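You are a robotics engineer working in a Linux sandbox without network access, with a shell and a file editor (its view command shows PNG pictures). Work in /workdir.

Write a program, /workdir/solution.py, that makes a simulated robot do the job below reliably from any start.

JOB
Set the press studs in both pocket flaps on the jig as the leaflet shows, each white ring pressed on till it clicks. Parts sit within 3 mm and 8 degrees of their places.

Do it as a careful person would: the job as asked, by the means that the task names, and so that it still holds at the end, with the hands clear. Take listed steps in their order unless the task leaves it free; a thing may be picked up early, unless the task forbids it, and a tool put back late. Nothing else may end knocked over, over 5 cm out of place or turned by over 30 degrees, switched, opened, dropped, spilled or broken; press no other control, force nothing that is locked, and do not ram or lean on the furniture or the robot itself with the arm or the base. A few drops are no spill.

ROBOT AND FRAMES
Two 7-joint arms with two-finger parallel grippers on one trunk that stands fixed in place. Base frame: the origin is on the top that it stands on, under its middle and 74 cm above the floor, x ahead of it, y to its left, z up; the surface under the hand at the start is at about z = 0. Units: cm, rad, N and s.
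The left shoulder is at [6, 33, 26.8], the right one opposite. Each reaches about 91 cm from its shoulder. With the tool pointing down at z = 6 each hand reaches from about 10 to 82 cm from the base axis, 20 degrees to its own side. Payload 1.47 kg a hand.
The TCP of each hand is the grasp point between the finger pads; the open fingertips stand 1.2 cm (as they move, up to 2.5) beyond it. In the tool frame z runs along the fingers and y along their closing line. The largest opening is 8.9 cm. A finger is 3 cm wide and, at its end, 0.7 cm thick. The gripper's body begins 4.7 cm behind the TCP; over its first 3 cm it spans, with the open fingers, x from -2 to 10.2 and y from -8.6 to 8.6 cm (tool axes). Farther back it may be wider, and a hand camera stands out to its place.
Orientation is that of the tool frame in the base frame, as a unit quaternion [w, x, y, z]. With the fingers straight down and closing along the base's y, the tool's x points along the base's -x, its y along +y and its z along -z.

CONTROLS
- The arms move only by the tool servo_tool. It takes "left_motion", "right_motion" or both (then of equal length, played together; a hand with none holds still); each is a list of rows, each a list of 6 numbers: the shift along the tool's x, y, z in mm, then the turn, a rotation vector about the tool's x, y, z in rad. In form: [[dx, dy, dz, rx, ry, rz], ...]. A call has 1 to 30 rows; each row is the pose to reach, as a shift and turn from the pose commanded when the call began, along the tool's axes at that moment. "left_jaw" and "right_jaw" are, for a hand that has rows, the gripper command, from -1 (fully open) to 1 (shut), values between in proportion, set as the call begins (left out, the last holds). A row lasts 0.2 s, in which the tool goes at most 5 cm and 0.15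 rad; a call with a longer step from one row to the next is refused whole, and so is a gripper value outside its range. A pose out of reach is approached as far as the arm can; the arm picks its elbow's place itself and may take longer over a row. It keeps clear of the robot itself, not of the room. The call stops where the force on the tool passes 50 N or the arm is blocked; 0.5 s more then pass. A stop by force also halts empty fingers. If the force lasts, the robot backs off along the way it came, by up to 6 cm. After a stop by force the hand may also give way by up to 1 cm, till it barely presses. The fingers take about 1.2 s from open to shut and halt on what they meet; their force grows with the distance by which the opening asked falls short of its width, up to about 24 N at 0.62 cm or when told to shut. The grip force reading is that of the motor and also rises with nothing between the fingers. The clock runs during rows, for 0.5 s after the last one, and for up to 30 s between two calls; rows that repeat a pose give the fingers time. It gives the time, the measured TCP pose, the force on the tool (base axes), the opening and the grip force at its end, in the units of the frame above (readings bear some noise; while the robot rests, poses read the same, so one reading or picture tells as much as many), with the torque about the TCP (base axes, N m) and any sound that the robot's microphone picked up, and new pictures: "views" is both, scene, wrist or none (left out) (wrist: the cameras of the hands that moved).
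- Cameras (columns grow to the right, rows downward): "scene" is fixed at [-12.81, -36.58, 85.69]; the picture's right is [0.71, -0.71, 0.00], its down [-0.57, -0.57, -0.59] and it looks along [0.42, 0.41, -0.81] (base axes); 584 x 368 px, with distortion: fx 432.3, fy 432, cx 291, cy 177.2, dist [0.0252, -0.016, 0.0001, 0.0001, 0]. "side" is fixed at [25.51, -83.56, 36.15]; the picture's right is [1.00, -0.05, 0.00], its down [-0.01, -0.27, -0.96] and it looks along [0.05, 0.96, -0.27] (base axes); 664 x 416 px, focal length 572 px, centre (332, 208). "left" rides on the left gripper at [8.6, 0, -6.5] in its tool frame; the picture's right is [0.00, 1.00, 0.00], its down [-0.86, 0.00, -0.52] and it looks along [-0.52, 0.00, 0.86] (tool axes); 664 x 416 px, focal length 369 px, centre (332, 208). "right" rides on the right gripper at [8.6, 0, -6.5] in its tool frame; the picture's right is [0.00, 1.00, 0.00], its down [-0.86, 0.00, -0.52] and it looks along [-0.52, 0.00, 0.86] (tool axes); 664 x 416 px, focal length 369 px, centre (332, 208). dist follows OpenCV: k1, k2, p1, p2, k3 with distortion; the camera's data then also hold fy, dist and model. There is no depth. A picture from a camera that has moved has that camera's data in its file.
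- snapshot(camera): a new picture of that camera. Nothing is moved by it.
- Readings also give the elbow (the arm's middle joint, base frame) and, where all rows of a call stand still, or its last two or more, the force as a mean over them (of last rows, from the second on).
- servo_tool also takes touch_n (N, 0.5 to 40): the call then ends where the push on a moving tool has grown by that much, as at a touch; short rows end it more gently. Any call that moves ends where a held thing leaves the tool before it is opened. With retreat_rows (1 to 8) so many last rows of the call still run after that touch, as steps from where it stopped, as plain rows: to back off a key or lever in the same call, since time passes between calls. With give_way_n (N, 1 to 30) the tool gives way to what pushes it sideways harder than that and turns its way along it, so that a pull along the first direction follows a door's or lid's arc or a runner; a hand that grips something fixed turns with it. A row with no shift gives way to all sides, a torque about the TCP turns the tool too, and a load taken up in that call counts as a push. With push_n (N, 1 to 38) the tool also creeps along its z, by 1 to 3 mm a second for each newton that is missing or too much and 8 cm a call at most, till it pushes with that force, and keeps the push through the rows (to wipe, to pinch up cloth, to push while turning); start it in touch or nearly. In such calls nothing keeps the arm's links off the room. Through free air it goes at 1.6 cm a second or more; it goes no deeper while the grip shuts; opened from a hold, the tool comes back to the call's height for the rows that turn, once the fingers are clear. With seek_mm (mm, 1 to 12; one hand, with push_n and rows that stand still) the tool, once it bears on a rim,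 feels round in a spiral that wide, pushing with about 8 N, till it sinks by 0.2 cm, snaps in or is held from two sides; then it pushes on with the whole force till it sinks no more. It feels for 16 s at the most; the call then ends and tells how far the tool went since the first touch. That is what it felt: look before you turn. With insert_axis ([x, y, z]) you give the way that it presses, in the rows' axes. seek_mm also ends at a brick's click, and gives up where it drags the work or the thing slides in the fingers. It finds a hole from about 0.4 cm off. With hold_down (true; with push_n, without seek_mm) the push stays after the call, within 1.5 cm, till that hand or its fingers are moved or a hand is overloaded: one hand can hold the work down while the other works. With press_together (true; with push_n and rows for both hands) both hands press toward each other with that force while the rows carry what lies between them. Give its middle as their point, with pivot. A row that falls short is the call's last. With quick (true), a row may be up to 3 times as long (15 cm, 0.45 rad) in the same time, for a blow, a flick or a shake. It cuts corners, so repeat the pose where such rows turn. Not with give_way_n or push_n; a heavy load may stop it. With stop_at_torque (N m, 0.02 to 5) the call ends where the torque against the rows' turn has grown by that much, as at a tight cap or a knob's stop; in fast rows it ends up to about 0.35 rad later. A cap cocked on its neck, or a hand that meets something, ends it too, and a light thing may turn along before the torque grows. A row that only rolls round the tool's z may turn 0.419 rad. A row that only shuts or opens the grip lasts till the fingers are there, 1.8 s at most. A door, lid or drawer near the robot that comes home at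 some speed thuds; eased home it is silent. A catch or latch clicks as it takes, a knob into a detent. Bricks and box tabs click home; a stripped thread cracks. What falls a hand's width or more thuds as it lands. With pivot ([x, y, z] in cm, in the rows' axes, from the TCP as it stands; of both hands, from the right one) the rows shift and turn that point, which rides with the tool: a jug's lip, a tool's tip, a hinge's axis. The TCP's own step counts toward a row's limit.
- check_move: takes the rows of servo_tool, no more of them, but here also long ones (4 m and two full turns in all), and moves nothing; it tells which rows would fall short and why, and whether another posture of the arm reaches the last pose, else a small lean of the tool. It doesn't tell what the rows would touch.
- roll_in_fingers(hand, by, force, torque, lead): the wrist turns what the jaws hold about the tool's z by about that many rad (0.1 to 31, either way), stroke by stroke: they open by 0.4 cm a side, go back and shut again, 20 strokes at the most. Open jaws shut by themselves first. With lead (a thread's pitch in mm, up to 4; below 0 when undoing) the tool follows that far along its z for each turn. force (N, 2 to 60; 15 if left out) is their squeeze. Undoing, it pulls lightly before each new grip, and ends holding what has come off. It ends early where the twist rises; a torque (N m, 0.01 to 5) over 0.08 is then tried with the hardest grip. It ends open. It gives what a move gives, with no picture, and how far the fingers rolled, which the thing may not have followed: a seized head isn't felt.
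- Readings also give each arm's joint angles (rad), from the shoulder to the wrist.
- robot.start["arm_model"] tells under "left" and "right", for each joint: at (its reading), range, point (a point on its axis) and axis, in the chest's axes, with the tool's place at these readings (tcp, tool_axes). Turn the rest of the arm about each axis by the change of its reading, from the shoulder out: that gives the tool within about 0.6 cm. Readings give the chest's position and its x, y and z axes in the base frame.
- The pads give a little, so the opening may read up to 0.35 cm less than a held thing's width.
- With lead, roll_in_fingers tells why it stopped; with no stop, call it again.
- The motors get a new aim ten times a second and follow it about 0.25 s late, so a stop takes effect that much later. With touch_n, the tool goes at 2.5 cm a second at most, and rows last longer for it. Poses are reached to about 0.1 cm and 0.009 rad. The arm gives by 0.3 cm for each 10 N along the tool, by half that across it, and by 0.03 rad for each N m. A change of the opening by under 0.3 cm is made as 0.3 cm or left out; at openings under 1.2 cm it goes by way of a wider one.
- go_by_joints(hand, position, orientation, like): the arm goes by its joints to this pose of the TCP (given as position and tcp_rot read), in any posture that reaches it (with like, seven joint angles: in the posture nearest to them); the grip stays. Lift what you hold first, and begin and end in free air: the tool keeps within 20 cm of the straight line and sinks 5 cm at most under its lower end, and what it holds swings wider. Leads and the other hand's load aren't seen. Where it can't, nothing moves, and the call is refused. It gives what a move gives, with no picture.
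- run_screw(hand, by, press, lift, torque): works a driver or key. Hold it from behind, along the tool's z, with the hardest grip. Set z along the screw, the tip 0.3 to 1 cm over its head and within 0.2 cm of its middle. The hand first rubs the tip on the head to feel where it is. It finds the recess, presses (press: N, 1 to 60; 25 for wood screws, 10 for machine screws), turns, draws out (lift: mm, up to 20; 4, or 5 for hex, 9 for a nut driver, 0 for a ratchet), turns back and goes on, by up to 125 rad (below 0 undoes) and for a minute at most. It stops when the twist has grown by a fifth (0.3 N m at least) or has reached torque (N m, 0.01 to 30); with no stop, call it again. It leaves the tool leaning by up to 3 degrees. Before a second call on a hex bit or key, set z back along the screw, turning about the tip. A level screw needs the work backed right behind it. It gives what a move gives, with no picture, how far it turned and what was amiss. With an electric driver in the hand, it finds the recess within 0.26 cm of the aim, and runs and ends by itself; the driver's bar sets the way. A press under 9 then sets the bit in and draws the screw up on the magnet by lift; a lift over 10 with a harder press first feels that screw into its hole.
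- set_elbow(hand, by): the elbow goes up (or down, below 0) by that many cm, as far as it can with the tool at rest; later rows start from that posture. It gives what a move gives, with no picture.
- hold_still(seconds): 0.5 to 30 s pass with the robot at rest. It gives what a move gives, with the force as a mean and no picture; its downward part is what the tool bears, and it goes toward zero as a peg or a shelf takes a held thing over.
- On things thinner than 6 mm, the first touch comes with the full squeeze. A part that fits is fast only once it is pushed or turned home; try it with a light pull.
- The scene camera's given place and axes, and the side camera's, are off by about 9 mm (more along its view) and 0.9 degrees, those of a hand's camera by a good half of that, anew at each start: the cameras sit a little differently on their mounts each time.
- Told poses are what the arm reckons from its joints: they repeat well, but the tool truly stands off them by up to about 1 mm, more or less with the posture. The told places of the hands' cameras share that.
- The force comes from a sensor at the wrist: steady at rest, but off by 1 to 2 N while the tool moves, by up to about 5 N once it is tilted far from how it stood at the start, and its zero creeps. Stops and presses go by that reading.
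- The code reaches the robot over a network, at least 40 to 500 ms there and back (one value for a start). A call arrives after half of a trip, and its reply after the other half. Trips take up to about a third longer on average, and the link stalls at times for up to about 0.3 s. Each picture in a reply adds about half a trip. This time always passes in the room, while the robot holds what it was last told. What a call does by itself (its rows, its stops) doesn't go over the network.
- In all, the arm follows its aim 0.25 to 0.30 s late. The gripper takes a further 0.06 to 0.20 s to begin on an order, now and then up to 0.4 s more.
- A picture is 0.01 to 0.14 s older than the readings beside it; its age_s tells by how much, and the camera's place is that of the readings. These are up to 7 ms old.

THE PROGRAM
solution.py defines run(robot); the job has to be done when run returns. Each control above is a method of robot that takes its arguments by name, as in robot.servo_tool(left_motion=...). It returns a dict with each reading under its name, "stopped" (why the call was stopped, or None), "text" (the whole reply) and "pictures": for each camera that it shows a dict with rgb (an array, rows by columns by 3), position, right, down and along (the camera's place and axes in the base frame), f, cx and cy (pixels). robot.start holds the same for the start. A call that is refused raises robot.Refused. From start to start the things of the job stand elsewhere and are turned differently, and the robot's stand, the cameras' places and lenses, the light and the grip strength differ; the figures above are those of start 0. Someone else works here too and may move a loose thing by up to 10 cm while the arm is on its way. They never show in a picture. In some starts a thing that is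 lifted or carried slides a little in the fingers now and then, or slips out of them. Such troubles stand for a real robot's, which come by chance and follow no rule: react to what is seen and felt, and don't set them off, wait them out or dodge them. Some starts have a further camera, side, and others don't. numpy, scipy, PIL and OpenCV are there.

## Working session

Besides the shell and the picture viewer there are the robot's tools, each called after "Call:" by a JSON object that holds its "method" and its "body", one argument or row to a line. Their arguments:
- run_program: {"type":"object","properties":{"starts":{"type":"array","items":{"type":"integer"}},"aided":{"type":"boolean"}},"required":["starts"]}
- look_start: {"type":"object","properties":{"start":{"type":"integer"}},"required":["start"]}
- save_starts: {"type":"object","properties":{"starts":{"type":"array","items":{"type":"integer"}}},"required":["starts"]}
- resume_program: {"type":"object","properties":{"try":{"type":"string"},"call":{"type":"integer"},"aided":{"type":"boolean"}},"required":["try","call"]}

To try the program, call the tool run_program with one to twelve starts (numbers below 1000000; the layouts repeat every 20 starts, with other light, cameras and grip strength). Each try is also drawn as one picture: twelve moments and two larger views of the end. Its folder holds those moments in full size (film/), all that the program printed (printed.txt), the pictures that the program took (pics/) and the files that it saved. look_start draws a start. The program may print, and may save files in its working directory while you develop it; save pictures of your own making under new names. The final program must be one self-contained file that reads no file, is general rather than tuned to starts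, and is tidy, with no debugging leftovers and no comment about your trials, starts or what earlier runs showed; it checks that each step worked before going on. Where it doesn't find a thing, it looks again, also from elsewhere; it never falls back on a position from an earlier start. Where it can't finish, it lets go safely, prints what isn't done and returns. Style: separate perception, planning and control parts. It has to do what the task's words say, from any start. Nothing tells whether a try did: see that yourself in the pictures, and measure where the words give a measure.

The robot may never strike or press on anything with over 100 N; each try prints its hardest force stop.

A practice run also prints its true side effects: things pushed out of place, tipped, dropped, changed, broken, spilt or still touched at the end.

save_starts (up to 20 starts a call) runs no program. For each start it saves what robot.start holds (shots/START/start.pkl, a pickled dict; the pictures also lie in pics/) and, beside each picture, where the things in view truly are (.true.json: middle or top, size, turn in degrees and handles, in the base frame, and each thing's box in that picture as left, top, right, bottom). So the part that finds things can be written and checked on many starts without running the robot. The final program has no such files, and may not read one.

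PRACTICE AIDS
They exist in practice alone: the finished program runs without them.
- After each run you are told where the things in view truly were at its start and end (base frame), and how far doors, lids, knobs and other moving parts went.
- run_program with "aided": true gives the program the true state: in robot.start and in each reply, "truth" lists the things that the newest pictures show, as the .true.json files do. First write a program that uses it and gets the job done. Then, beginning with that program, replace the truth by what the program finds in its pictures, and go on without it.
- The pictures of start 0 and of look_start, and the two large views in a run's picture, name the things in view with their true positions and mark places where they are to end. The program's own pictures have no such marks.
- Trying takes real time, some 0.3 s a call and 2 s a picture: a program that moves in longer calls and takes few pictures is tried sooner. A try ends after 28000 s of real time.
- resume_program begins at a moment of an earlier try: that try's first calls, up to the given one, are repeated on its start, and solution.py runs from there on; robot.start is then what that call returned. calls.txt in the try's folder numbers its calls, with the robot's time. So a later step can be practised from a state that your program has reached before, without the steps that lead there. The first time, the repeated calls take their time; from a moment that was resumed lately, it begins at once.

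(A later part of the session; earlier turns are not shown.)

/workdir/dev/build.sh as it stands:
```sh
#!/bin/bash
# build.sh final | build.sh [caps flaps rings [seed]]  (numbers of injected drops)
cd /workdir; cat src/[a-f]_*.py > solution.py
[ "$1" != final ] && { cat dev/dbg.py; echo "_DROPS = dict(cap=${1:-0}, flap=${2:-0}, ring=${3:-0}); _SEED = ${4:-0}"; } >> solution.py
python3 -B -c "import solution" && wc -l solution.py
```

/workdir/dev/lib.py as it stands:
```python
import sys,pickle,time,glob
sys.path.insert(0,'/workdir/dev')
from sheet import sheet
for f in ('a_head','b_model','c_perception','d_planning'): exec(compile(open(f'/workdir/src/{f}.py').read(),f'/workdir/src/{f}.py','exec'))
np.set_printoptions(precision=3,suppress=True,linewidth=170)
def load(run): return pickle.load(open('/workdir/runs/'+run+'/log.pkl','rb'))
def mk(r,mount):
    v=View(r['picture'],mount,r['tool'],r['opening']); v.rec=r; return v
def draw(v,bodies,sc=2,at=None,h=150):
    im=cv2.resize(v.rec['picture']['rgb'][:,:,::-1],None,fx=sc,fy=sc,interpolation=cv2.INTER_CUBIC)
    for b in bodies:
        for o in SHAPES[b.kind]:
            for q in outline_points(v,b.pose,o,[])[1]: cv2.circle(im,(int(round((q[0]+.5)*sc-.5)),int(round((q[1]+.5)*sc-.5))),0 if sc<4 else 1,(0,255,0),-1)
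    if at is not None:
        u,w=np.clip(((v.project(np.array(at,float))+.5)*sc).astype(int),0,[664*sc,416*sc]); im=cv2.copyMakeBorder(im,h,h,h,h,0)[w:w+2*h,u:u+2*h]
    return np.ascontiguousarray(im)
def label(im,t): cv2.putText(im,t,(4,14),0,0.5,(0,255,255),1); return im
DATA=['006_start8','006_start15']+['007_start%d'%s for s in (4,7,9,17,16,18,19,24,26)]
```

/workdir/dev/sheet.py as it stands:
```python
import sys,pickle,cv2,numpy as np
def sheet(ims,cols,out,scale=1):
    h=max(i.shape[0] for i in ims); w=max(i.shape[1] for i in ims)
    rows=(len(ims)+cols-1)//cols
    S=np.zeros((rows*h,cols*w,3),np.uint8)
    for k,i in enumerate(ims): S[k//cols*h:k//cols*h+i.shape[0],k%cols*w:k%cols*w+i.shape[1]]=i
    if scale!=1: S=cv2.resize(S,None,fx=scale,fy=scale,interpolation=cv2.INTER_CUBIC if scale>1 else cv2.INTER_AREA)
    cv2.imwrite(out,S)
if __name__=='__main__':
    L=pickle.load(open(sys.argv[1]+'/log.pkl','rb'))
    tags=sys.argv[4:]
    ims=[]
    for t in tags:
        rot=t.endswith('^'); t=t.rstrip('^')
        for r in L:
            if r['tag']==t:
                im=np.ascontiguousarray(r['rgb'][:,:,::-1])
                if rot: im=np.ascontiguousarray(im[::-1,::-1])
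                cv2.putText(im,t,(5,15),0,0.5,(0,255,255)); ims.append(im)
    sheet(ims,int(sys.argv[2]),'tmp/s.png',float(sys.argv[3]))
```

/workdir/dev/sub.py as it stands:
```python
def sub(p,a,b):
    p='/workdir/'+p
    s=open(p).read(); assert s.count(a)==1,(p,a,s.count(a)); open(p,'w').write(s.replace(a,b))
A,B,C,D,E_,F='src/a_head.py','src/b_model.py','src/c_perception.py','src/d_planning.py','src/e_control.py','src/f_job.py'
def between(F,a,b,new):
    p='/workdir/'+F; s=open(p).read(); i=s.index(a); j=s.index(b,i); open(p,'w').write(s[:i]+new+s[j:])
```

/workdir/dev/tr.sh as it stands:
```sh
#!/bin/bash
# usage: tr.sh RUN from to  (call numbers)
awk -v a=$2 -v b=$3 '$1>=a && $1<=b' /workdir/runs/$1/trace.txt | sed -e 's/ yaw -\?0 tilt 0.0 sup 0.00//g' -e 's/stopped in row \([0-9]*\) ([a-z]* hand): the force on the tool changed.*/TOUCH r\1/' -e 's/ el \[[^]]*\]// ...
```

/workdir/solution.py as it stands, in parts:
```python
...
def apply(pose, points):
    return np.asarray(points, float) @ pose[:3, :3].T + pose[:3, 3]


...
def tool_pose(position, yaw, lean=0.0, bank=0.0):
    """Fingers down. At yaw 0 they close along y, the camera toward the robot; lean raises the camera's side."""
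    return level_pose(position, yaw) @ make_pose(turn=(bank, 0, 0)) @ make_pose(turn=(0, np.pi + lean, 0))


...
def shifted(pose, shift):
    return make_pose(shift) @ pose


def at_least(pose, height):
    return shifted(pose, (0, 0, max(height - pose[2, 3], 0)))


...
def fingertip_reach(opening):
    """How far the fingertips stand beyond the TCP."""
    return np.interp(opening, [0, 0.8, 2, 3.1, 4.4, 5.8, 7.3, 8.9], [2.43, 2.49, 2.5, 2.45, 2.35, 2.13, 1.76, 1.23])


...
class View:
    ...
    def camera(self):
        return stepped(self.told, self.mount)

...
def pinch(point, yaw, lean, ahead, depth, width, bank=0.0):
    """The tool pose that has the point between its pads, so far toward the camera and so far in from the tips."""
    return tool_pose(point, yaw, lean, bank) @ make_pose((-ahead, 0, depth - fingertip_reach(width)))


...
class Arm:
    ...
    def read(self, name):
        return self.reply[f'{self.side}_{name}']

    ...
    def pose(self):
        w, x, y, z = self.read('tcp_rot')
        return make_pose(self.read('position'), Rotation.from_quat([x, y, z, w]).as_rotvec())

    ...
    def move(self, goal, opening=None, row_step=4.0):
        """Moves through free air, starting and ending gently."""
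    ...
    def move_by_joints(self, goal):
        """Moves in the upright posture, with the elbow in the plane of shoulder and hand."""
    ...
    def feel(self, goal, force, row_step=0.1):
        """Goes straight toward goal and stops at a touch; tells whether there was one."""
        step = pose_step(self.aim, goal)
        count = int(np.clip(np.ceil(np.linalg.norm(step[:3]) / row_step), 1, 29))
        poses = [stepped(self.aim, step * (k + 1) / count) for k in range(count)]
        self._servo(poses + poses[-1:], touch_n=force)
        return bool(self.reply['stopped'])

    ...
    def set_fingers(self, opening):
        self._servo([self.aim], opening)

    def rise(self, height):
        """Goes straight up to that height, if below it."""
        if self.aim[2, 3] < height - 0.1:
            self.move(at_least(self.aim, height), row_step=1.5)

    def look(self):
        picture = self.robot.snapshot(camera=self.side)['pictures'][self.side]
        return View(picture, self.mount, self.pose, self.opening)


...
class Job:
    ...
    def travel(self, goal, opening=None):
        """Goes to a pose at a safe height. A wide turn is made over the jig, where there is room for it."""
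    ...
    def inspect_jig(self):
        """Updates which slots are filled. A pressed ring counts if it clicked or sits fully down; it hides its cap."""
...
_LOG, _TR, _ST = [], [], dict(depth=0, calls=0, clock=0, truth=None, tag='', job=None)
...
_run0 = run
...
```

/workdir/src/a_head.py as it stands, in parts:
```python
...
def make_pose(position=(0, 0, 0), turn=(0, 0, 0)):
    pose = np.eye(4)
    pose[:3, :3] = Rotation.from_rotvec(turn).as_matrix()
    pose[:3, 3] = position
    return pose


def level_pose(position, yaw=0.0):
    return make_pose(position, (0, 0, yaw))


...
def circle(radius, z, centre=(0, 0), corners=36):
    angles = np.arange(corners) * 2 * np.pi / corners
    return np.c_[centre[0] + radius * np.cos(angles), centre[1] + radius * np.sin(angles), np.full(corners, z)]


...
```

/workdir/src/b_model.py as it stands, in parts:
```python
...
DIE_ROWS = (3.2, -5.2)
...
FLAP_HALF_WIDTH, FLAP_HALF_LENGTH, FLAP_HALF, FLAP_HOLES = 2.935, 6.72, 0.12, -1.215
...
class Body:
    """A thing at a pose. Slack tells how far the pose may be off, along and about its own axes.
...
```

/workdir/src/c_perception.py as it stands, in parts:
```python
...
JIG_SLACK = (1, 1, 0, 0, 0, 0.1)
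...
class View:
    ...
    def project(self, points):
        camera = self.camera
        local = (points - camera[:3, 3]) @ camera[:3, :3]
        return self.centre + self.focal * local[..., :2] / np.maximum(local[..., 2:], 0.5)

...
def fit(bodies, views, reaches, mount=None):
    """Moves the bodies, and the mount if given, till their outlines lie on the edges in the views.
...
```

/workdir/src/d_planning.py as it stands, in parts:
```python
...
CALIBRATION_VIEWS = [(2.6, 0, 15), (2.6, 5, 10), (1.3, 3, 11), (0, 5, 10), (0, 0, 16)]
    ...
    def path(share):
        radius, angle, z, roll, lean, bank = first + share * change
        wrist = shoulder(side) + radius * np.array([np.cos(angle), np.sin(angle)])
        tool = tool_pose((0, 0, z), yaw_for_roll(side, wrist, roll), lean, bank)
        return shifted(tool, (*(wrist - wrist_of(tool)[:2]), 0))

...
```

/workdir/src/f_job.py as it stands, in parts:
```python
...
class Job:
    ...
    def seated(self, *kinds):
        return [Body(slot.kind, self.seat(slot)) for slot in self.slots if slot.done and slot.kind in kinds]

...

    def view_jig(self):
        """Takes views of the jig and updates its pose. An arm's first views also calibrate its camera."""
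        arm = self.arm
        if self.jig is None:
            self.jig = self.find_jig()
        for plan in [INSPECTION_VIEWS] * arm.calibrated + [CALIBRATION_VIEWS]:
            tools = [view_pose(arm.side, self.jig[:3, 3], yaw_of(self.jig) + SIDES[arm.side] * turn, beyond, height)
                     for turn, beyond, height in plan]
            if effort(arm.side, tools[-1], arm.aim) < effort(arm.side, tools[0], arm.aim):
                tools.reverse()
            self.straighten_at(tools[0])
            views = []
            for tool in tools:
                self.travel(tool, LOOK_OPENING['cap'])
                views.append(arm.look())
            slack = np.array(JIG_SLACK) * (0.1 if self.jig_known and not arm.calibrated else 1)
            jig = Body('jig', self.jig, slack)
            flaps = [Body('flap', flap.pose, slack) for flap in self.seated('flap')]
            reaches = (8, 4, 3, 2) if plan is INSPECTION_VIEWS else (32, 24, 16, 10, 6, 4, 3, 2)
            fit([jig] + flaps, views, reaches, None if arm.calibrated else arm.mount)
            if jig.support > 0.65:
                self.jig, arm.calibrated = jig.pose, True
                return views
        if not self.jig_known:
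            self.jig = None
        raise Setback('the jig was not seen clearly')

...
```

```bash
cd /workdir/dev; cat t16.py; cat > t18.py <<'EOF'
from lib import *
L=load('018_start21')['views']
J=level_pose((26.17,-4.61,0),0)
m=np.zeros(6); vs=[mk(r,m) for r in L[92:97]]
sl=np.array(JIG_SLACK)*.1
jig=Body('jig',J,sl); fl=[Body('flap',J@make_pose((x-FLAP_HOLES,0,3.74)),sl) for x in sorted(DIE_ROWS)]
ims=[label(draw(v,[jig]+fl,1),'before') for v in vs[:3]]
fit([jig]+fl,vs,(32,24,16,10,6,4,3,2),m)
print(jig.position,jig.support,[f.support for f in fl],m)
ims2=[label(draw(v,[jig]+fl,1),'after') for v in vs[:3]]
cv2.imwrite('/workdir/tmp/s.png',np.vstack([np.hstack(ims[1:]),np.hstack(ims2[1:])]))
EOF
python3 t18.py
```

```text
from lib import *
# left-arm calibration with laid flaps, on logged views
import os
for run in [os.path.basename(p) for p in sorted(glob.glob('/workdir/runs/01[2-6]*'))]:
    L=load(run)['views']; ks=[k for k,r in enumerate(L) if r['tag']=='use' and r['side']=='left'][:5]
    if len(ks)<5: continue
    J=[t for r in L for t in r['truth'] or [] if 'jig' in t['name']][0]['centre']; jp=level_pose((J[0]+.08,J[1]-.05,0))
    fl=[t['centre'][0] for t in L[ks[0]]['truth'] if t['name'].endswith('flap') and abs(t['centre'][2]-3.8)<.15]
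    out=[]
    for sl,fs in ((JIG_SLACK,(1,1,0,0,0,.1)),((.1,.1,0,0,0,.005),(.1,.1,0,0,0,.01)),((.03,.03,0,0,0,.002),(.03,.03,0,0,0,.005))):
        m=np.zeros(6); vs=[mk(L[k],m) for k in ks]; j=Body('jig',jp,sl)
        F=[Body('flap',jp@make_pose((x-FLAP_HOLES,0,3.74)),fs) for x in DIE_ROWS if any(abs(f-jp[0,3]-x-1.2)<.5 for f in fl)]
        fit([j]+F,vs,(32,24,16,10,6,4,3,2),m); out.append('%.2f %s %s'%(j.support,(j.position-J)[:2].round(2),m[:3].round(2)))
    print(run,len(fl),' | '.join(out))
[25.979 -4.547  0.   ] 0.334 [np.float64(0.6553846153846153), np.float64(0.7032457496136012)] [-0.13  -0.364 -0.362 -0.002  0.009 -0.006]
```

View /workdir/tmp/s.png

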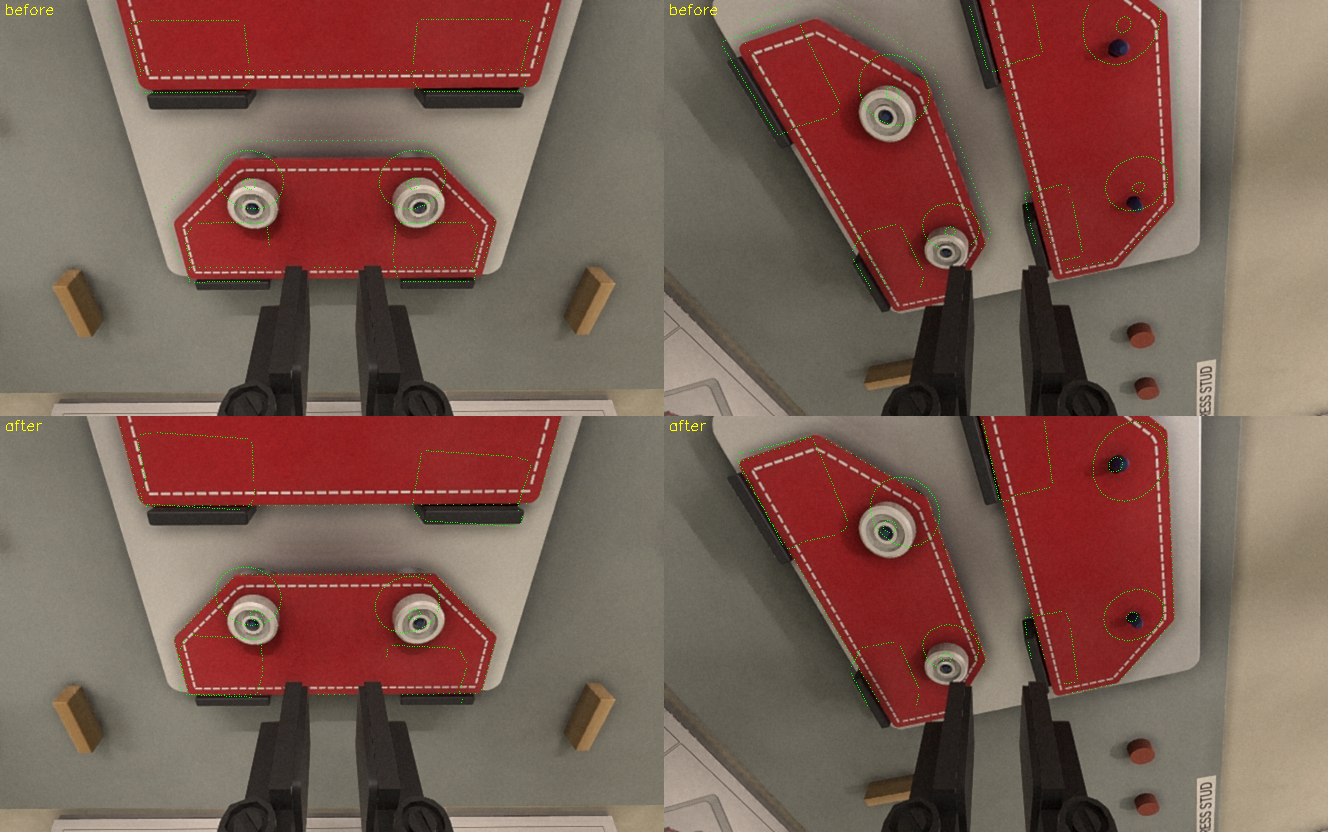

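```bash
cd /workdir/dev; cat > t16.py <<'EOF'
from lib import *
# left-arm calibration with laid flaps, on logged views, from disturbed mounts
import os
rng=np.random.default_rng(0)
for run in [os.path.basename(p) for p in sorted(glob.glob('/workdir/runs/01[2-8]*'))]:
    L=load(run)['views']; ks=[k for k,r in enumerate(L) if r['tag']=='use' and r['side']=='left'][:5]
    if len(ks)<5: continue
    J=[t for r in L for t in r['truth'] or [] if 'jig' in t['name']][0]['centre']; jp=level_pose((J[0]+.08,J[1]-.05,0))
    fl=[t['centre'][0] for t in L[ks[0]]['truth'] if t['name'].endswith('flap') and abs(t['centre'][2]-3.8)<.15]
    out=[]; true=None
    for trial in range(4):
        m=np.zeros(6) if true is None else true+rng.normal(0,1,6)*[.45,.45,.7,.01,.01,.01]
        vs=[mk(L[k],m) for k in ks]
        B=[Body('jig',jp)]+[Body('flap',jp@make_pose((x-FLAP_HOLES,0,3.74))) for x in DIE_ROWS if any(abs(f-jp[0,3]-x-1.2)<.5 for f in fl)]
        fit(B,vs,(40,32,24,16,10,6),m)
        B=[Body(b.kind,b.pose,JIG_SLACK) for b in B]; fit(B,vs,(6,4,3,2),m); j=B[0]
        out.append('%.2f'%j.support)
        if true is None: true=m.copy(); out.append(str((j.position-J)[:2].round(2)))
    print(run,len(fl),*out,(true*[1,1,1,100,100,100]).round(1))
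EOF
time python3 t16.py
```

```text
012_start10 2 0.98 [ 0.08 -0.11] 0.97 0.97 0.94 [-0.1  0.5  1.  -0.3 -0.5 -1.2]
012_start11 2 0.96 [0.02 0.09] 0.96 0.95 0.96 [ 0.4  0.1  0.2 -0.  -0.3 -1.2]
012_start15 0 0.85 [0.06 0.04] 0.85 0.84 0.84 [ 0.3  0.1  1.2  0.7 -0.   0.2]
012_start16 0 0.88 [-0.03  0.06] 0.88 0.87 0.87 [ 0.6 -0.2  0.1 -0.5  0.4  0.4]
012_start5 0 0.85 [-0.05 -0.03] 0.85 0.85 0.86 [ 0.1 -0.2  0.3  0.3  0.6 -0.7]
012_start6 2 0.96 [-0.02  0.13] 0.95 0.96 0.96 [ 0.1  0.1  1.1  0.4 -0.5  0.2]
013_start14 2 0.98 [ 0.03 -0.09] 0.96 0.97 0.97 [ 0.4  0.2 -1.2  0.3 -0.4 -0.7]
013_start22 2 0.94 [-0.   -0.15] 0.94 0.95 0.92 [-0.7 -0.3  0.  -0.2  0.5 -0.7]
013_start32 2 0.94 [ 0.   -0.12] 0.94 0.94 0.94 [-0.4 -0.2 -0.3  0.9 -0.   0.7]
014_start25 0 0.92 [0.1  0.02] 0.92 0.90 0.92 [ 0.3  0.1 -0.4 -0.   0.1  1. ]
016_start14 2 0.97 [ 0.06 -0.09] 0.96 0.96 0.96 [ 0.4  0.2 -1.2  0.2 -0.4 -0.8]
016_start20 2 0.95 [-0.08 -0.06] 0.95 0.95 0.95 [-0.5  0.1 -0.5  0.   0.5 -0.1]
016_start23 2 0.92 [-0.07  0.09] 0.92 0.91 0.92 [0.1 0.3 0.6 0.3 0.4 0.8]
017_start20 2 0.94 [-0.09 -0.06] 0.92 0.91 0.93 [-0.5  0.1 -0.5 -0.2  0.5  0.2]
017_start23 2 0.90 [-0.06  0.07] 0.90 0.90 0.90 [0.  0.3 0.6 0.1 0.6 0.5]
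018_start21 2 0.93 [0.12 0.04] 0.93 0.94 0.94 [-0.1 -0.3 -0.4 -0.   0.8 -0.1]
018_start30 2 0.92 [0.02 0.17] 0.90 0.93 0.88 [ 0.1 -0.2  0.  -0.  -0.1 -0.6]
018_start31 2 0.92 [ 0.11 -0.04] 0.94 0.92 0.93 [-0.  -0.3  0.9  0.5 -0.5  0.1]
real	1m16.005s
user	1m12.427s
sys	0m2.872s
```

```bash
cd /workdir/dev; ./tr.sh 018_start24 470 494 200| grep -v "refind.*prong\|refind .*<cap\|refind.*<flap" | tail -16; ./tr.sh 018_start29 112 124 200 | tail -14
```

```text
470 740 spot_loose v115 -> []
473 744 spot_loose v116 -> []
476 751 spot_loose v117 -> [<ring [ 33.53 -11.24 3.25] yaw 30 tilt 90.0 sup 0.00>]
476 751 take <ring [ 33.53 -11.24 3.25] yaw 30 tilt 90.0 sup 0.00>
476 751 use right
476 751 look_closely <ring [ 33.53 -11.24 3.25] yaw 30 tilt 90.0 sup 0.00>
488 768 -> <ring [ 33.42 -11.27 3.22] yaw -139 tilt 86.9 sup 0.82>
489 768 pick <ring [ 33.42 -11.27 3.22] yaw -139 tilt 86.9 sup 0.82> <grasp [ 32.74 -12.38 5.34] y58 l-8 open 2.5 cost -1.6>
492 777 truth [('ring', [33.4, -11.3, 3.3], 90, array([-0.28, -0.02, 7.08]))]
492 777 refind [v122] <ring [ 33.39 -11.24 3.18] yaw -139 tilt 86.9 sup 0.69> step [ 0.05 -0.04 0.01 -0. 0. 0. ]
493 780 servo_tool right [32.7, -12.35, 5.9] F [0.4, -0.6, 0.6] w 2.56 0.1 TOUCH r14
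493 780 !! pick Setback('the fingers met something beside the ring')
493 780 !! take Setback('the fingers met something beside the ring')
493 780 !! fetch Setback('the fingers met something beside the ring')
493 780 !! work_on Setback('the fingers met something beside the ring')
493 780 inspect_jig 
114 156 TILTED cap [31.8, -11.3, 2.8] 132
114 156 spot_loose v31 -> [<cap [ 31.77 -11.06 2.55]> <flap [42.15 9.8 2.4 ] yaw -0 tilt 0.0 sup 0.80> <flap [ 42.49 -28.2 2.4 ] yaw -6 tilt 0.0 sup 0.67> <ring [ 25.82 -30.89 1.89]> <ring [ 31.79 -30
114 156 take <cap [ 31.77 -11.06 2.55]>
114 156 use right
114 156 look_closely <cap [ 31.77 -11.06 2.55]>
120 164 -> <cap [ 31.96 -10.95 3.19] yaw -148 tilt 130.4 sup 0.79>
120 164 shove <cap [ 31.96 -10.95 3.19] yaw -148 tilt 130.4 sup 0.79>
123 170 servo_tool right [31.98, -13.75, 5.78] F [-0.4, -0.2, 0.1] w 0.0 18.9 TOUCH r10
123 170 !! shove Setback('a cap had to be pushed free')
123 170 !! take Setback('a cap had to be pushed free')
123 170 !! fetch Setback('a cap had to be pushed free')
123 170 !! work_on Setback('a cap had to be pushed free')
123 170 inspect_jig 
```

```bash
cd /workdir/dev; cat > e11.py <<'EOF'
from sub import *
between(F, "            slack = np.array(JIG_SLACK) *", "        if not self.jig_known:", """            jig = self.fit_jig(views, plan is CALIBRATION_VIEWS)
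            if jig.support > 0.65:
                self.jig, arm.calibrated = jig.pose, True
                return views
        if not arm.calibrated:
            arm.mount[:] = 0
""")
sub(F, """    def view_jig(self):
""", """    def fit_jig(self, views, from_afar):
        \"\"\"The jig as the views show it. The second arm's camera is first lined up with the jig as it is known.\"\"\"
        mount = None if self.arm.calibrated else self.arm.mount
        held_still = self.jig_known and not self.arm.calibrated
        bodies = [Body('jig', self.jig)] + self.seated('flap')
        if from_afar:
            bodies = bodies if held_still else [Body(body.kind, body.pose, JIG_SLACK) for body in bodies]
            fit(bodies, views, (40, 32, 24, 16, 10), mount)
        bodies = [Body(body.kind, body.pose, JIG_SLACK) for body in bodies]
        fit(bodies, views, (7, 4, 3, 2), mount)
        return bodies[0]

    def view_jig(self):
""")
EOF
python3 e11.py; cat > v2.py <<'EOF'
from lib import *
# v2.py RUN x y z views...
run=sys.argv[1]; L=load(run)['views']; at=list(map(float,sys.argv[2:5])); ims=[]
for i in map(int,sys.argv[5:]):
    v=mk(L[i],L[i]['mount']); B=[Body(k,p) for k,p,s in L[i].get('bodies',[])]
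    ims.append(label(draw(v,B,3,at,200),'v%d'%i))
sheet(ims,3,'/workdir/tmp/s.png',1)
EOF
python3 v2.py 018_start24 33.4 -11.3 3.3 119 121 122; cp ../tmp/s.png ../tmp/a.png; python3 v2.py 018_start29 31.8 -11.3 2.8 31 32 33;  python3 -c "
import cv2,numpy as np
cv2.imwrite('/workdir/tmp/s.png',np.vstack([cv2.imread('/workdir/tmp/a.png'),cv2.imread('/workdir/tmp/s.png')]))"
```

```text
(no output)
```

View /workdir/tmp/s.png

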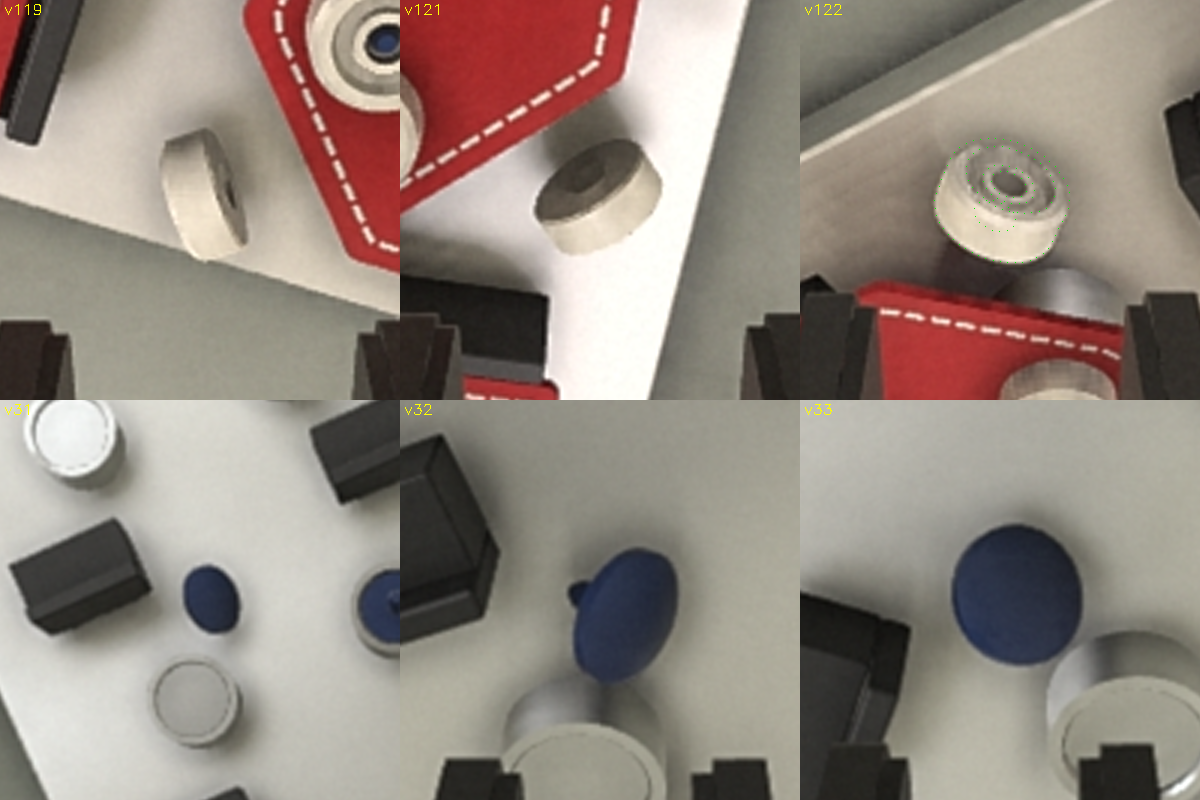

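```bash
cd /workdir/dev; grep -h "^493\|^528\|^566" ../runs/018_start24/trace.txt | grep servo | cut -c1-330; grep -h "^123\|^141" ../runs/018_start29/trace.txt | grep servo| cut -c1-330; grep -n "^ *123\b" ../runs/018_start29/calls.txt | cut -c1-600; ls ../runs/018_start29; grep "pick <" ../runs/018_start24/trace.txt | tail -10 | cut -c1-200
```

```text
493   780     servo_tool right [32.7, -12.35, 5.9] F [0.4, -0.6, 0.6] w 2.56 0.1 el [2.19, -26.6, 55.58]  stopped in row 14 (right hand): the force on the tool changed by as much as was asked; the commanded pose now  
528   840     servo_tool right [32.95, -12.03, 5.91] F [0.5, -0.5, 0.5] w 2.56 0.0 el [7.6, -30.39, 56.4]  stopped in row 13 (right hand): the force on the tool changed by as much as was asked; the commanded pose now  
566   902     servo_tool right [32.71, -12.35, 5.9] F [-0.2, -0.8, 0.7] w 2.56 0.1 el [4.49, -29.6, 56.3]  stopped in row 14 (right hand): the force on the tool changed by as much as was asked; the commanded pose now  
123   170     servo_tool right [31.98, -13.75, 5.78] F [-0.4, -0.2, 0.1] w 0.0 18.9 el [5.8, -30.69, 56.5]  stopped in row 10 (right hand): the force on the tool changed by as much as was asked; the commanded pose now  
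141   193     servo_tool right [31.98, -13.73, 5.78] F [-0.1, -0.3, 0.2] w 0.0 18.1 el [6.09, -31.01, 56.51]  stopped in row 10 (right hand): the force on the tool changed by as much as was asked; the commanded pose now  
123:123 169.5 s servo_tool
calls.txt
film
film.png
log.pkl
pics
printed.txt
solution.py
trace.txt
489   768    pick <ring [ 33.42 -11.27   3.22] yaw -139 tilt 86.9 sup 0.82> <grasp [ 32.74 -12.38   5.34] y58 l-8 open 2.5 cost -1.6>
525   834    pick <ring [ 33.43 -11.25   3.24] yaw -142 tilt 87.4 sup 0.78> <grasp [ 32.85 -12.07   5.52] y-125 l-0 open 2.5 cost 3.4>
562   889    pick <ring [ 33.44 -11.24   3.26] yaw -139 tilt 87.0 sup 0.83> <grasp [ 32.76 -12.36   5.38] y58 l-8 open 2.5 cost -1.6>
601   959    pick <ring [ 33.4  -11.27   3.18] yaw -139 tilt 86.9 sup 0.82> <grasp [ 33.01 -11.72   5.46] y-131 l-0 open 2.5 cost 1.8>
638  1016    pick <ring [ 33.42 -11.25   3.22] yaw -139 tilt 87.5 sup 0.88> <grasp [ 32.73 -12.36   5.34] y58 l-8 open 2.5 cost -1.6>
677  1086    pick <ring [ 33.43 -11.23   3.26] yaw -139 tilt 86.8 sup 0.82> <grasp [ 33.04 -11.68   5.54] y-131 l-0 open 2.5 cost 1.8>
714  1144    pick <ring [ 33.44 -11.23   3.23] yaw -141 tilt 86.9 sup 0.72> <grasp [ 32.89 -12.07   5.51] y-123 l-0 open 2.5 cost 3.4>
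748  1196    pick <ring [ 33.41 -11.28   3.21] yaw -143 tilt 88.1 sup 0.81> <grasp [ 32.83 -12.08   5.49] y-126 l-0 open 2.5 cost 3.4>
782  1247    pick <ring [ 33.43 -11.27   3.22] yaw -143 tilt 88.3 sup 0.82> <grasp [ 33.08 -11.76   5.5 ] y-125 l-0 open 2.5 cost 3.0>
817  1300    pick <ring [ 33.43 -11.26   3.24] yaw -144 tilt 88.8 sup 0.76> <grasp [ 32.83 -12.06   5.51] y-127 l-0 open 2.5 cost 3.4>
```

```bash
cd /workdir/dev; ./build.sh; cat >> ../solution.py <<'EOF'

def run(robot):
    job = Job(robot); job.inspect_jig(); arm = job.arm
    face = 3.2 + 4.78
    for name, yaw, opening, half in (('flank', -np.pi / 2, 0, 0.7), ('flank', -np.pi / 2, 2.6, 2.0), ('flank', -np.pi / 2, 6.6, 4.0), ('edge', np.pi, 2.0, 1.5)):
        out = []
        for depth in (0.25, 0.55, 0.8, 1.1, 1.4, 1.65):
            start = job.jig @ pinch((face + half + 1.3, -4.7, 4.1), yaw, 0, 0, depth, opening)
            if not out: job.travel(at_least(start, 9), opening)
            arm.move(start)
            arm.feel(shifted(start, (-1.6, 0, 0)), 2.5, 0.07)
            p = apply(np.linalg.inv(job.jig), arm.pose[:3, 3])
            out.append('%.2f:%.2f' % (4.1 - p[2] + fingertip_reach(arm.opening), p[0] - face - (arm.opening / 2 if name == 'flank' else 0)))
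            arm.move(start)
        print(name, opening, arm.opening, *out)
    arm.rise(20)
    left = job.arms['left']
    ims = []
    left.move_by_joints(make_pose((36, 12, 36)) @ make_pose(turn=(0, 0, -np.pi / 2)) @ tool_pose((0, 0, 0), np.pi, -1.03))
    left.set_fingers(8.8)
    v = left.look(); target = v.camera[:3, 3] + v.camera[:3, 2] * 19 - v.camera[:3, 1] * 1
    print(v.camera.round(2), target)
    for yaw, opening in ((-np.pi / 2, 2.6), (-np.pi, 2.6), (-np.pi / 2, 0), (-np.pi * .75, 6.6)):
        try:
            arm.move(tool_pose(target + [0, -2, 0], yaw), opening)
            v = left.look(); r = _LOG[-1]; r['other'] = arm.pose, arm.opening
        except Setback as e: print(e)
    _pk.dump(dict(views=_LOG), open('log.pkl', 'wb'))
EOF
cd ..; python3 - <<'EOF'
import sys; sys.path.insert(0,'dev')
from lib import *
t=make_pose((36, 12, 36)) @ make_pose(turn=(0, 0, -np.pi / 2)) @ tool_pose((0, 0, 0), np.pi, -1.03)
print(t, 'cam', apply(t,(8.6,0,-6.5)), 'along', t[:3,:3]@[-.52,0,.86])
for yaw in (0,np.pi):
  for lean in (-1.03,1.03,2.11,-2.11):
    t=tool_pose((36,12,36),yaw-np.pi/2,lean); print(yaw,lean,t[:3,2],t[:3,:3]@[-.52,0,.86],apply(t,(8.6,0,-6.5)))
EOF
```

```text
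1559 solution.py
[[ 0.    -1.    -0.    36.   ]
 [-0.515 -0.     0.857 12.   ]
 [-0.857  0.    -0.515 36.   ]
 [ 0.     0.     0.     1.   ]] cam [36.     2.    31.974] along [-0.     1.005  0.003]
0 -1.03 [ 0.    -0.857 -0.515] [ 0.    -1.005  0.003] [36.    22.    31.974]
0 1.03 [-0.     0.857 -0.515] [-0.     0.47  -0.889] [36.    10.855 46.719]
0 2.11 [-0.     0.858  0.513] [-0.     1.005 -0.005] [36.     2.007 40.042]
0 -2.11 [ 0.    -0.858  0.513] [ 0.    -0.471  0.888] [36.    13.162 25.283]
3.141592653589793 -1.03 [ 0.     0.857 -0.515] [0.    1.005 0.003] [36.     2.    31.974]
3.141592653589793 1.03 [-0.    -0.857 -0.515] [-0.    -0.47  -0.889] [36.    13.145 46.719]
3.141592653589793 2.11 [-0.    -0.858  0.513] [-0.    -1.005 -0.005] [36.    21.993 40.042]
3.141592653589793 -2.11 [0.    0.858 0.513] [0.    0.471 0.888] [36.    10.838 25.283]
```

```bash
cd /workdir; python3 - <<'EOF'
s=open('solution.py').read()
s=s.replace("make_pose((36, 12, 36)) @ make_pose(turn=(0, 0, -np.pi / 2)) @ tool_pose((0, 0, 0), np.pi, -1.03)","tool_pose((34, 8, 32), -np.pi / 2, -1.03)").replace("v.camera[:3, 2] * 19 - v.camera[:3, 1] * 1","v.camera[:3, 2] * 22 - v.camera[:3, 1] * 3")
s=s.replace("for yaw, opening in ((-np.pi / 2, 2.6), (-np.pi, 2.6), (-np.pi / 2, 0), (-np.pi * .75, 6.6)):","for yaw, opening in ((-np.pi / 2, 2.6), (-np.pi / 2, 0), (-np.pi / 2, 6.6), (-np.pi, 2.6)):")
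open('solution.py','w').write(s)
EOF
```

```text
(no output)
```

Call:
{"method": "run_program", "body": {
  "starts": [22],
  "aided": true
}}

```text
start 22: the program crashed; ended at 7 s after 5 calls; force stops 0; side effects: none; picture: runs/019_start22/film.png
truly, at the start (base frame, cm): sewn pocket flap middle [42.2, 19.5, 2.4], turned -87.0 degrees; sewn pocket flap middle [42.2, -18.5, 2.4], turned -93.0 degrees; stud cap middle [18.5, -0.7, 0.7], turned -18.0 degrees; stud cap middle [28.6, 27.6, 1.6], turned -31.0 degrees; stud cap middle [49.3, 17.0, 1.6], turned 178.0 degrees; stud cap middle [49.3, 10.3, 1.6], turned 168.0 degrees; stud ring middle [25.7, -15.0, 1.9], turned -90.0 degrees; stud ring middle [25.7, -21.0, 1.9], turned -90.0 degrees; stud ring middle [31.7, -15.0, 1.9], turned -90.0 degrees; stud ring middle [31.7, -21.0, 1.9], turned -90.0 degrees; press stud leaflet middle [63.5, 1.5, 13.3], turned -90.0 degrees; press stud board middle [36.2, 0.5, 1.2], turned -90.0 degrees; stud jig middle [31.2, 0.5, 2.5], turned -90.0 degrees
truly, at the end (base frame, cm): sewn pocket flap middle [42.2, 19.5, 2.4], turned -87.0 degrees; sewn pocket flap middle [42.2, -18.5, 2.4], turned -93.0 degrees; stud cap middle [18.5, -0.7, 0.7], turned -18.0 degrees; stud cap middle [28.6, 27.6, 1.6], turned -31.0 degrees; stud cap middle [49.3, 17.0, 1.6], turned 178.0 degrees; stud cap middle [49.3, 10.3, 1.6], turned 168.0 degrees; stud ring middle [25.7, -15.0, 1.9], turned -90.0 degrees; stud ring middle [25.7, -21.0, 1.9], turned -90.0 degrees; stud ring middle [31.7, -15.0, 1.9], turned -90.0 degrees; stud ring middle [31.7, -21.0, 1.9], turned -90.0 degrees; stud jig middle [31.2, 0.5, 2.5], turned -90.0 degrees; press stud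 board middle [36.2, 0.5, 1.2], turned -90.0 degrees; press stud leaflet middle [63.5, 1.5, 13.3], turned -90.0 degrees
Traceback (most recent call last):
  File "solution.py", line 1562, in run
    job = Job(robot); job.inspect_jig(); arm = job.arm
                      ~~~~~~~~~~~~~~~^^
  File "solution.py", line 1486, in w
    r = fn(*a, **k)
  File "solution.py", line 1208, in inspect_jig
    views = self.view_jig()
  File "solution.py", line 1172, in view_jig
    self.jig = self.find_jig()
               ~~~~~~~~~~~~~^^
  File "solution.py", line 1486, in w
    r = fn(*a, **k)
  File "solution.py", line 1150, in find_jig
    view = self.arm.look()
  File "solution.py", line 1510, in _look
    v = _l(self); v.index = len(_LOG); r = _ST['snap']
                                           ~~~^^^^^^^^
KeyError: 'snap'
```

```bash
cd /workdir; python3 - <<'EOF'
s=open('solution.py').read()
i=s.rindex('def run(robot):'); s=s[:i]+'def _run0(robot):'+s[i+len('def run(robot):'):]
open('solution.py','w').write(s)
EOF
```

```text
(no output)
```

Call:
{"method": "run_program", "body": {
  "starts": [22],
  "aided": true
}}

```text
start 22: the program ran to its end; ended at 242 s after 108 calls; force stops 0; side effects: none; picture: runs/020_start22/film.png
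truly, at the start (base frame, cm): sewn pocket flap middle [42.2, 19.5, 2.4], turned -87.0 degrees; sewn pocket flap middle [42.2, -18.5, 2.4], turned -93.0 degrees; stud cap middle [18.5, -0.7, 0.7], turned -18.0 degrees; stud cap middle [28.6, 27.6, 1.6], turned -31.0 degrees; stud cap middle [49.3, 17.0, 1.6], turned 178.0 degrees; stud cap middle [49.3, 10.3, 1.6], turned 168.0 degrees; stud ring middle [25.7, -15.0, 1.9], turned -90.0 degrees; stud ring middle [25.7, -21.0, 1.9], turned -90.0 degrees; stud ring middle [31.7, -15.0, 1.9], turned -90.0 degrees; stud ring middle [31.7, -21.0, 1.9], turned -90.0 degrees; press stud leaflet middle [63.5, 1.5, 13.3], turned -90.0 degrees; press stud board middle [36.2, 0.5, 1.2], turned -90.0 degrees; stud jig middle [31.2, 0.5, 2.5], turned -90.0 degrees
truly, at the end (base frame, cm): sewn pocket flap middle [42.2, 19.5, 2.4], turned -87.0 degrees; sewn pocket flap middle [42.2, -18.5, 2.4], turned -93.0 degrees; stud cap middle [18.5, -0.7, 0.7], turned -18.0 degrees; stud cap middle [28.6, 27.6, 1.6], turned -31.0 degrees; stud cap middle [49.3, 17.0, 1.6], turned 178.0 degrees; stud cap middle [49.3, 10.3, 1.6], turned 168.0 degrees; stud ring middle [25.7, -15.0, 1.9], turned -90.0 degrees; stud ring middle [25.7, -21.0, 1.9], turned -90.0 degrees; stud ring middle [31.7, -15.0, 1.9], turned -90.0 degrees; stud ring middle [31.7, -21.0, 1.9], turned -90.0 degrees; stud jig middle [31.2, 0.5, 2.5], turned -90.0 degrees; press stud board middle [36.2, 0.5, 1.2], turned -90.0 degrees; press stud leaflet middle [63.5, 1.5, 13.3], turned -90.0 degrees
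flank 0 0.0 0.25:0.63 0.56:0.66 0.82:1.28 1.07:1.31 1.47:1.31 1.65:1.30
flank 2.6 2.6 0.29:0.73 0.57:0.56 0.79:1.38 1.09:1.40 1.39:1.41 1.66:1.40
flank 6.6 6.6 0.22:0.67 0.59:0.71 0.80:1.38 1.07:1.37 1.40:1.39 1.63:1.38
edge 2.0 2.0 0.26:1.48 0.52:1.47 0.88:1.49 1.11:1.48 1.41:1.48 1.61:1.48
[[ 1.   -0.   -0.   33.94]
 [-0.    0.01 -1.   17.95]
 [ 0.    1.    0.   27.95]
 [ 0.    0.    0.    1.  ]] [33.93 -4.06 25.06]
```

```bash
cd /workdir/dev; cat > v3.py <<'EOF'
from lib import *
L=[r for r in load('020_start22')['views'] if 'other' in r]; ims=[]
for r in L:
    v=mk(r,np.zeros(6)); pose,op=r['other']; sc=4
    im=cv2.resize(r['picture']['rgb'][:,:,::-1],None,fx=sc,fy=sc,interpolation=cv2.INTER_CUBIC)
    im=np.clip(im.astype(np.float32)**0.7*255**0.3,0,255).astype(np.uint8)
    side=abs(pose[0,1])>.5
    for a in range(-6,7):
        for z in range(-5,4):
            p=((v.project(apply(pose,(0,a,z) if side else (a,0,z)))+.5)*sc).astype(int); cv2.circle(im,tuple(p),2 if a or z else 4,(0,255,0),-1)
    u,w=((v.project(apply(pose,(0,0,-1)))+.5)*sc).astype(int)
    ims.append(label(np.ascontiguousarray(cv2.copyMakeBorder(im,400,400,400,400,0)[w+100:w+700,u:u+800]),'%.1f'%op))
sheet(ims,2,'/workdir/tmp/s.png',1)
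EOF
python3 v3.py
```

```text
(no output)
```

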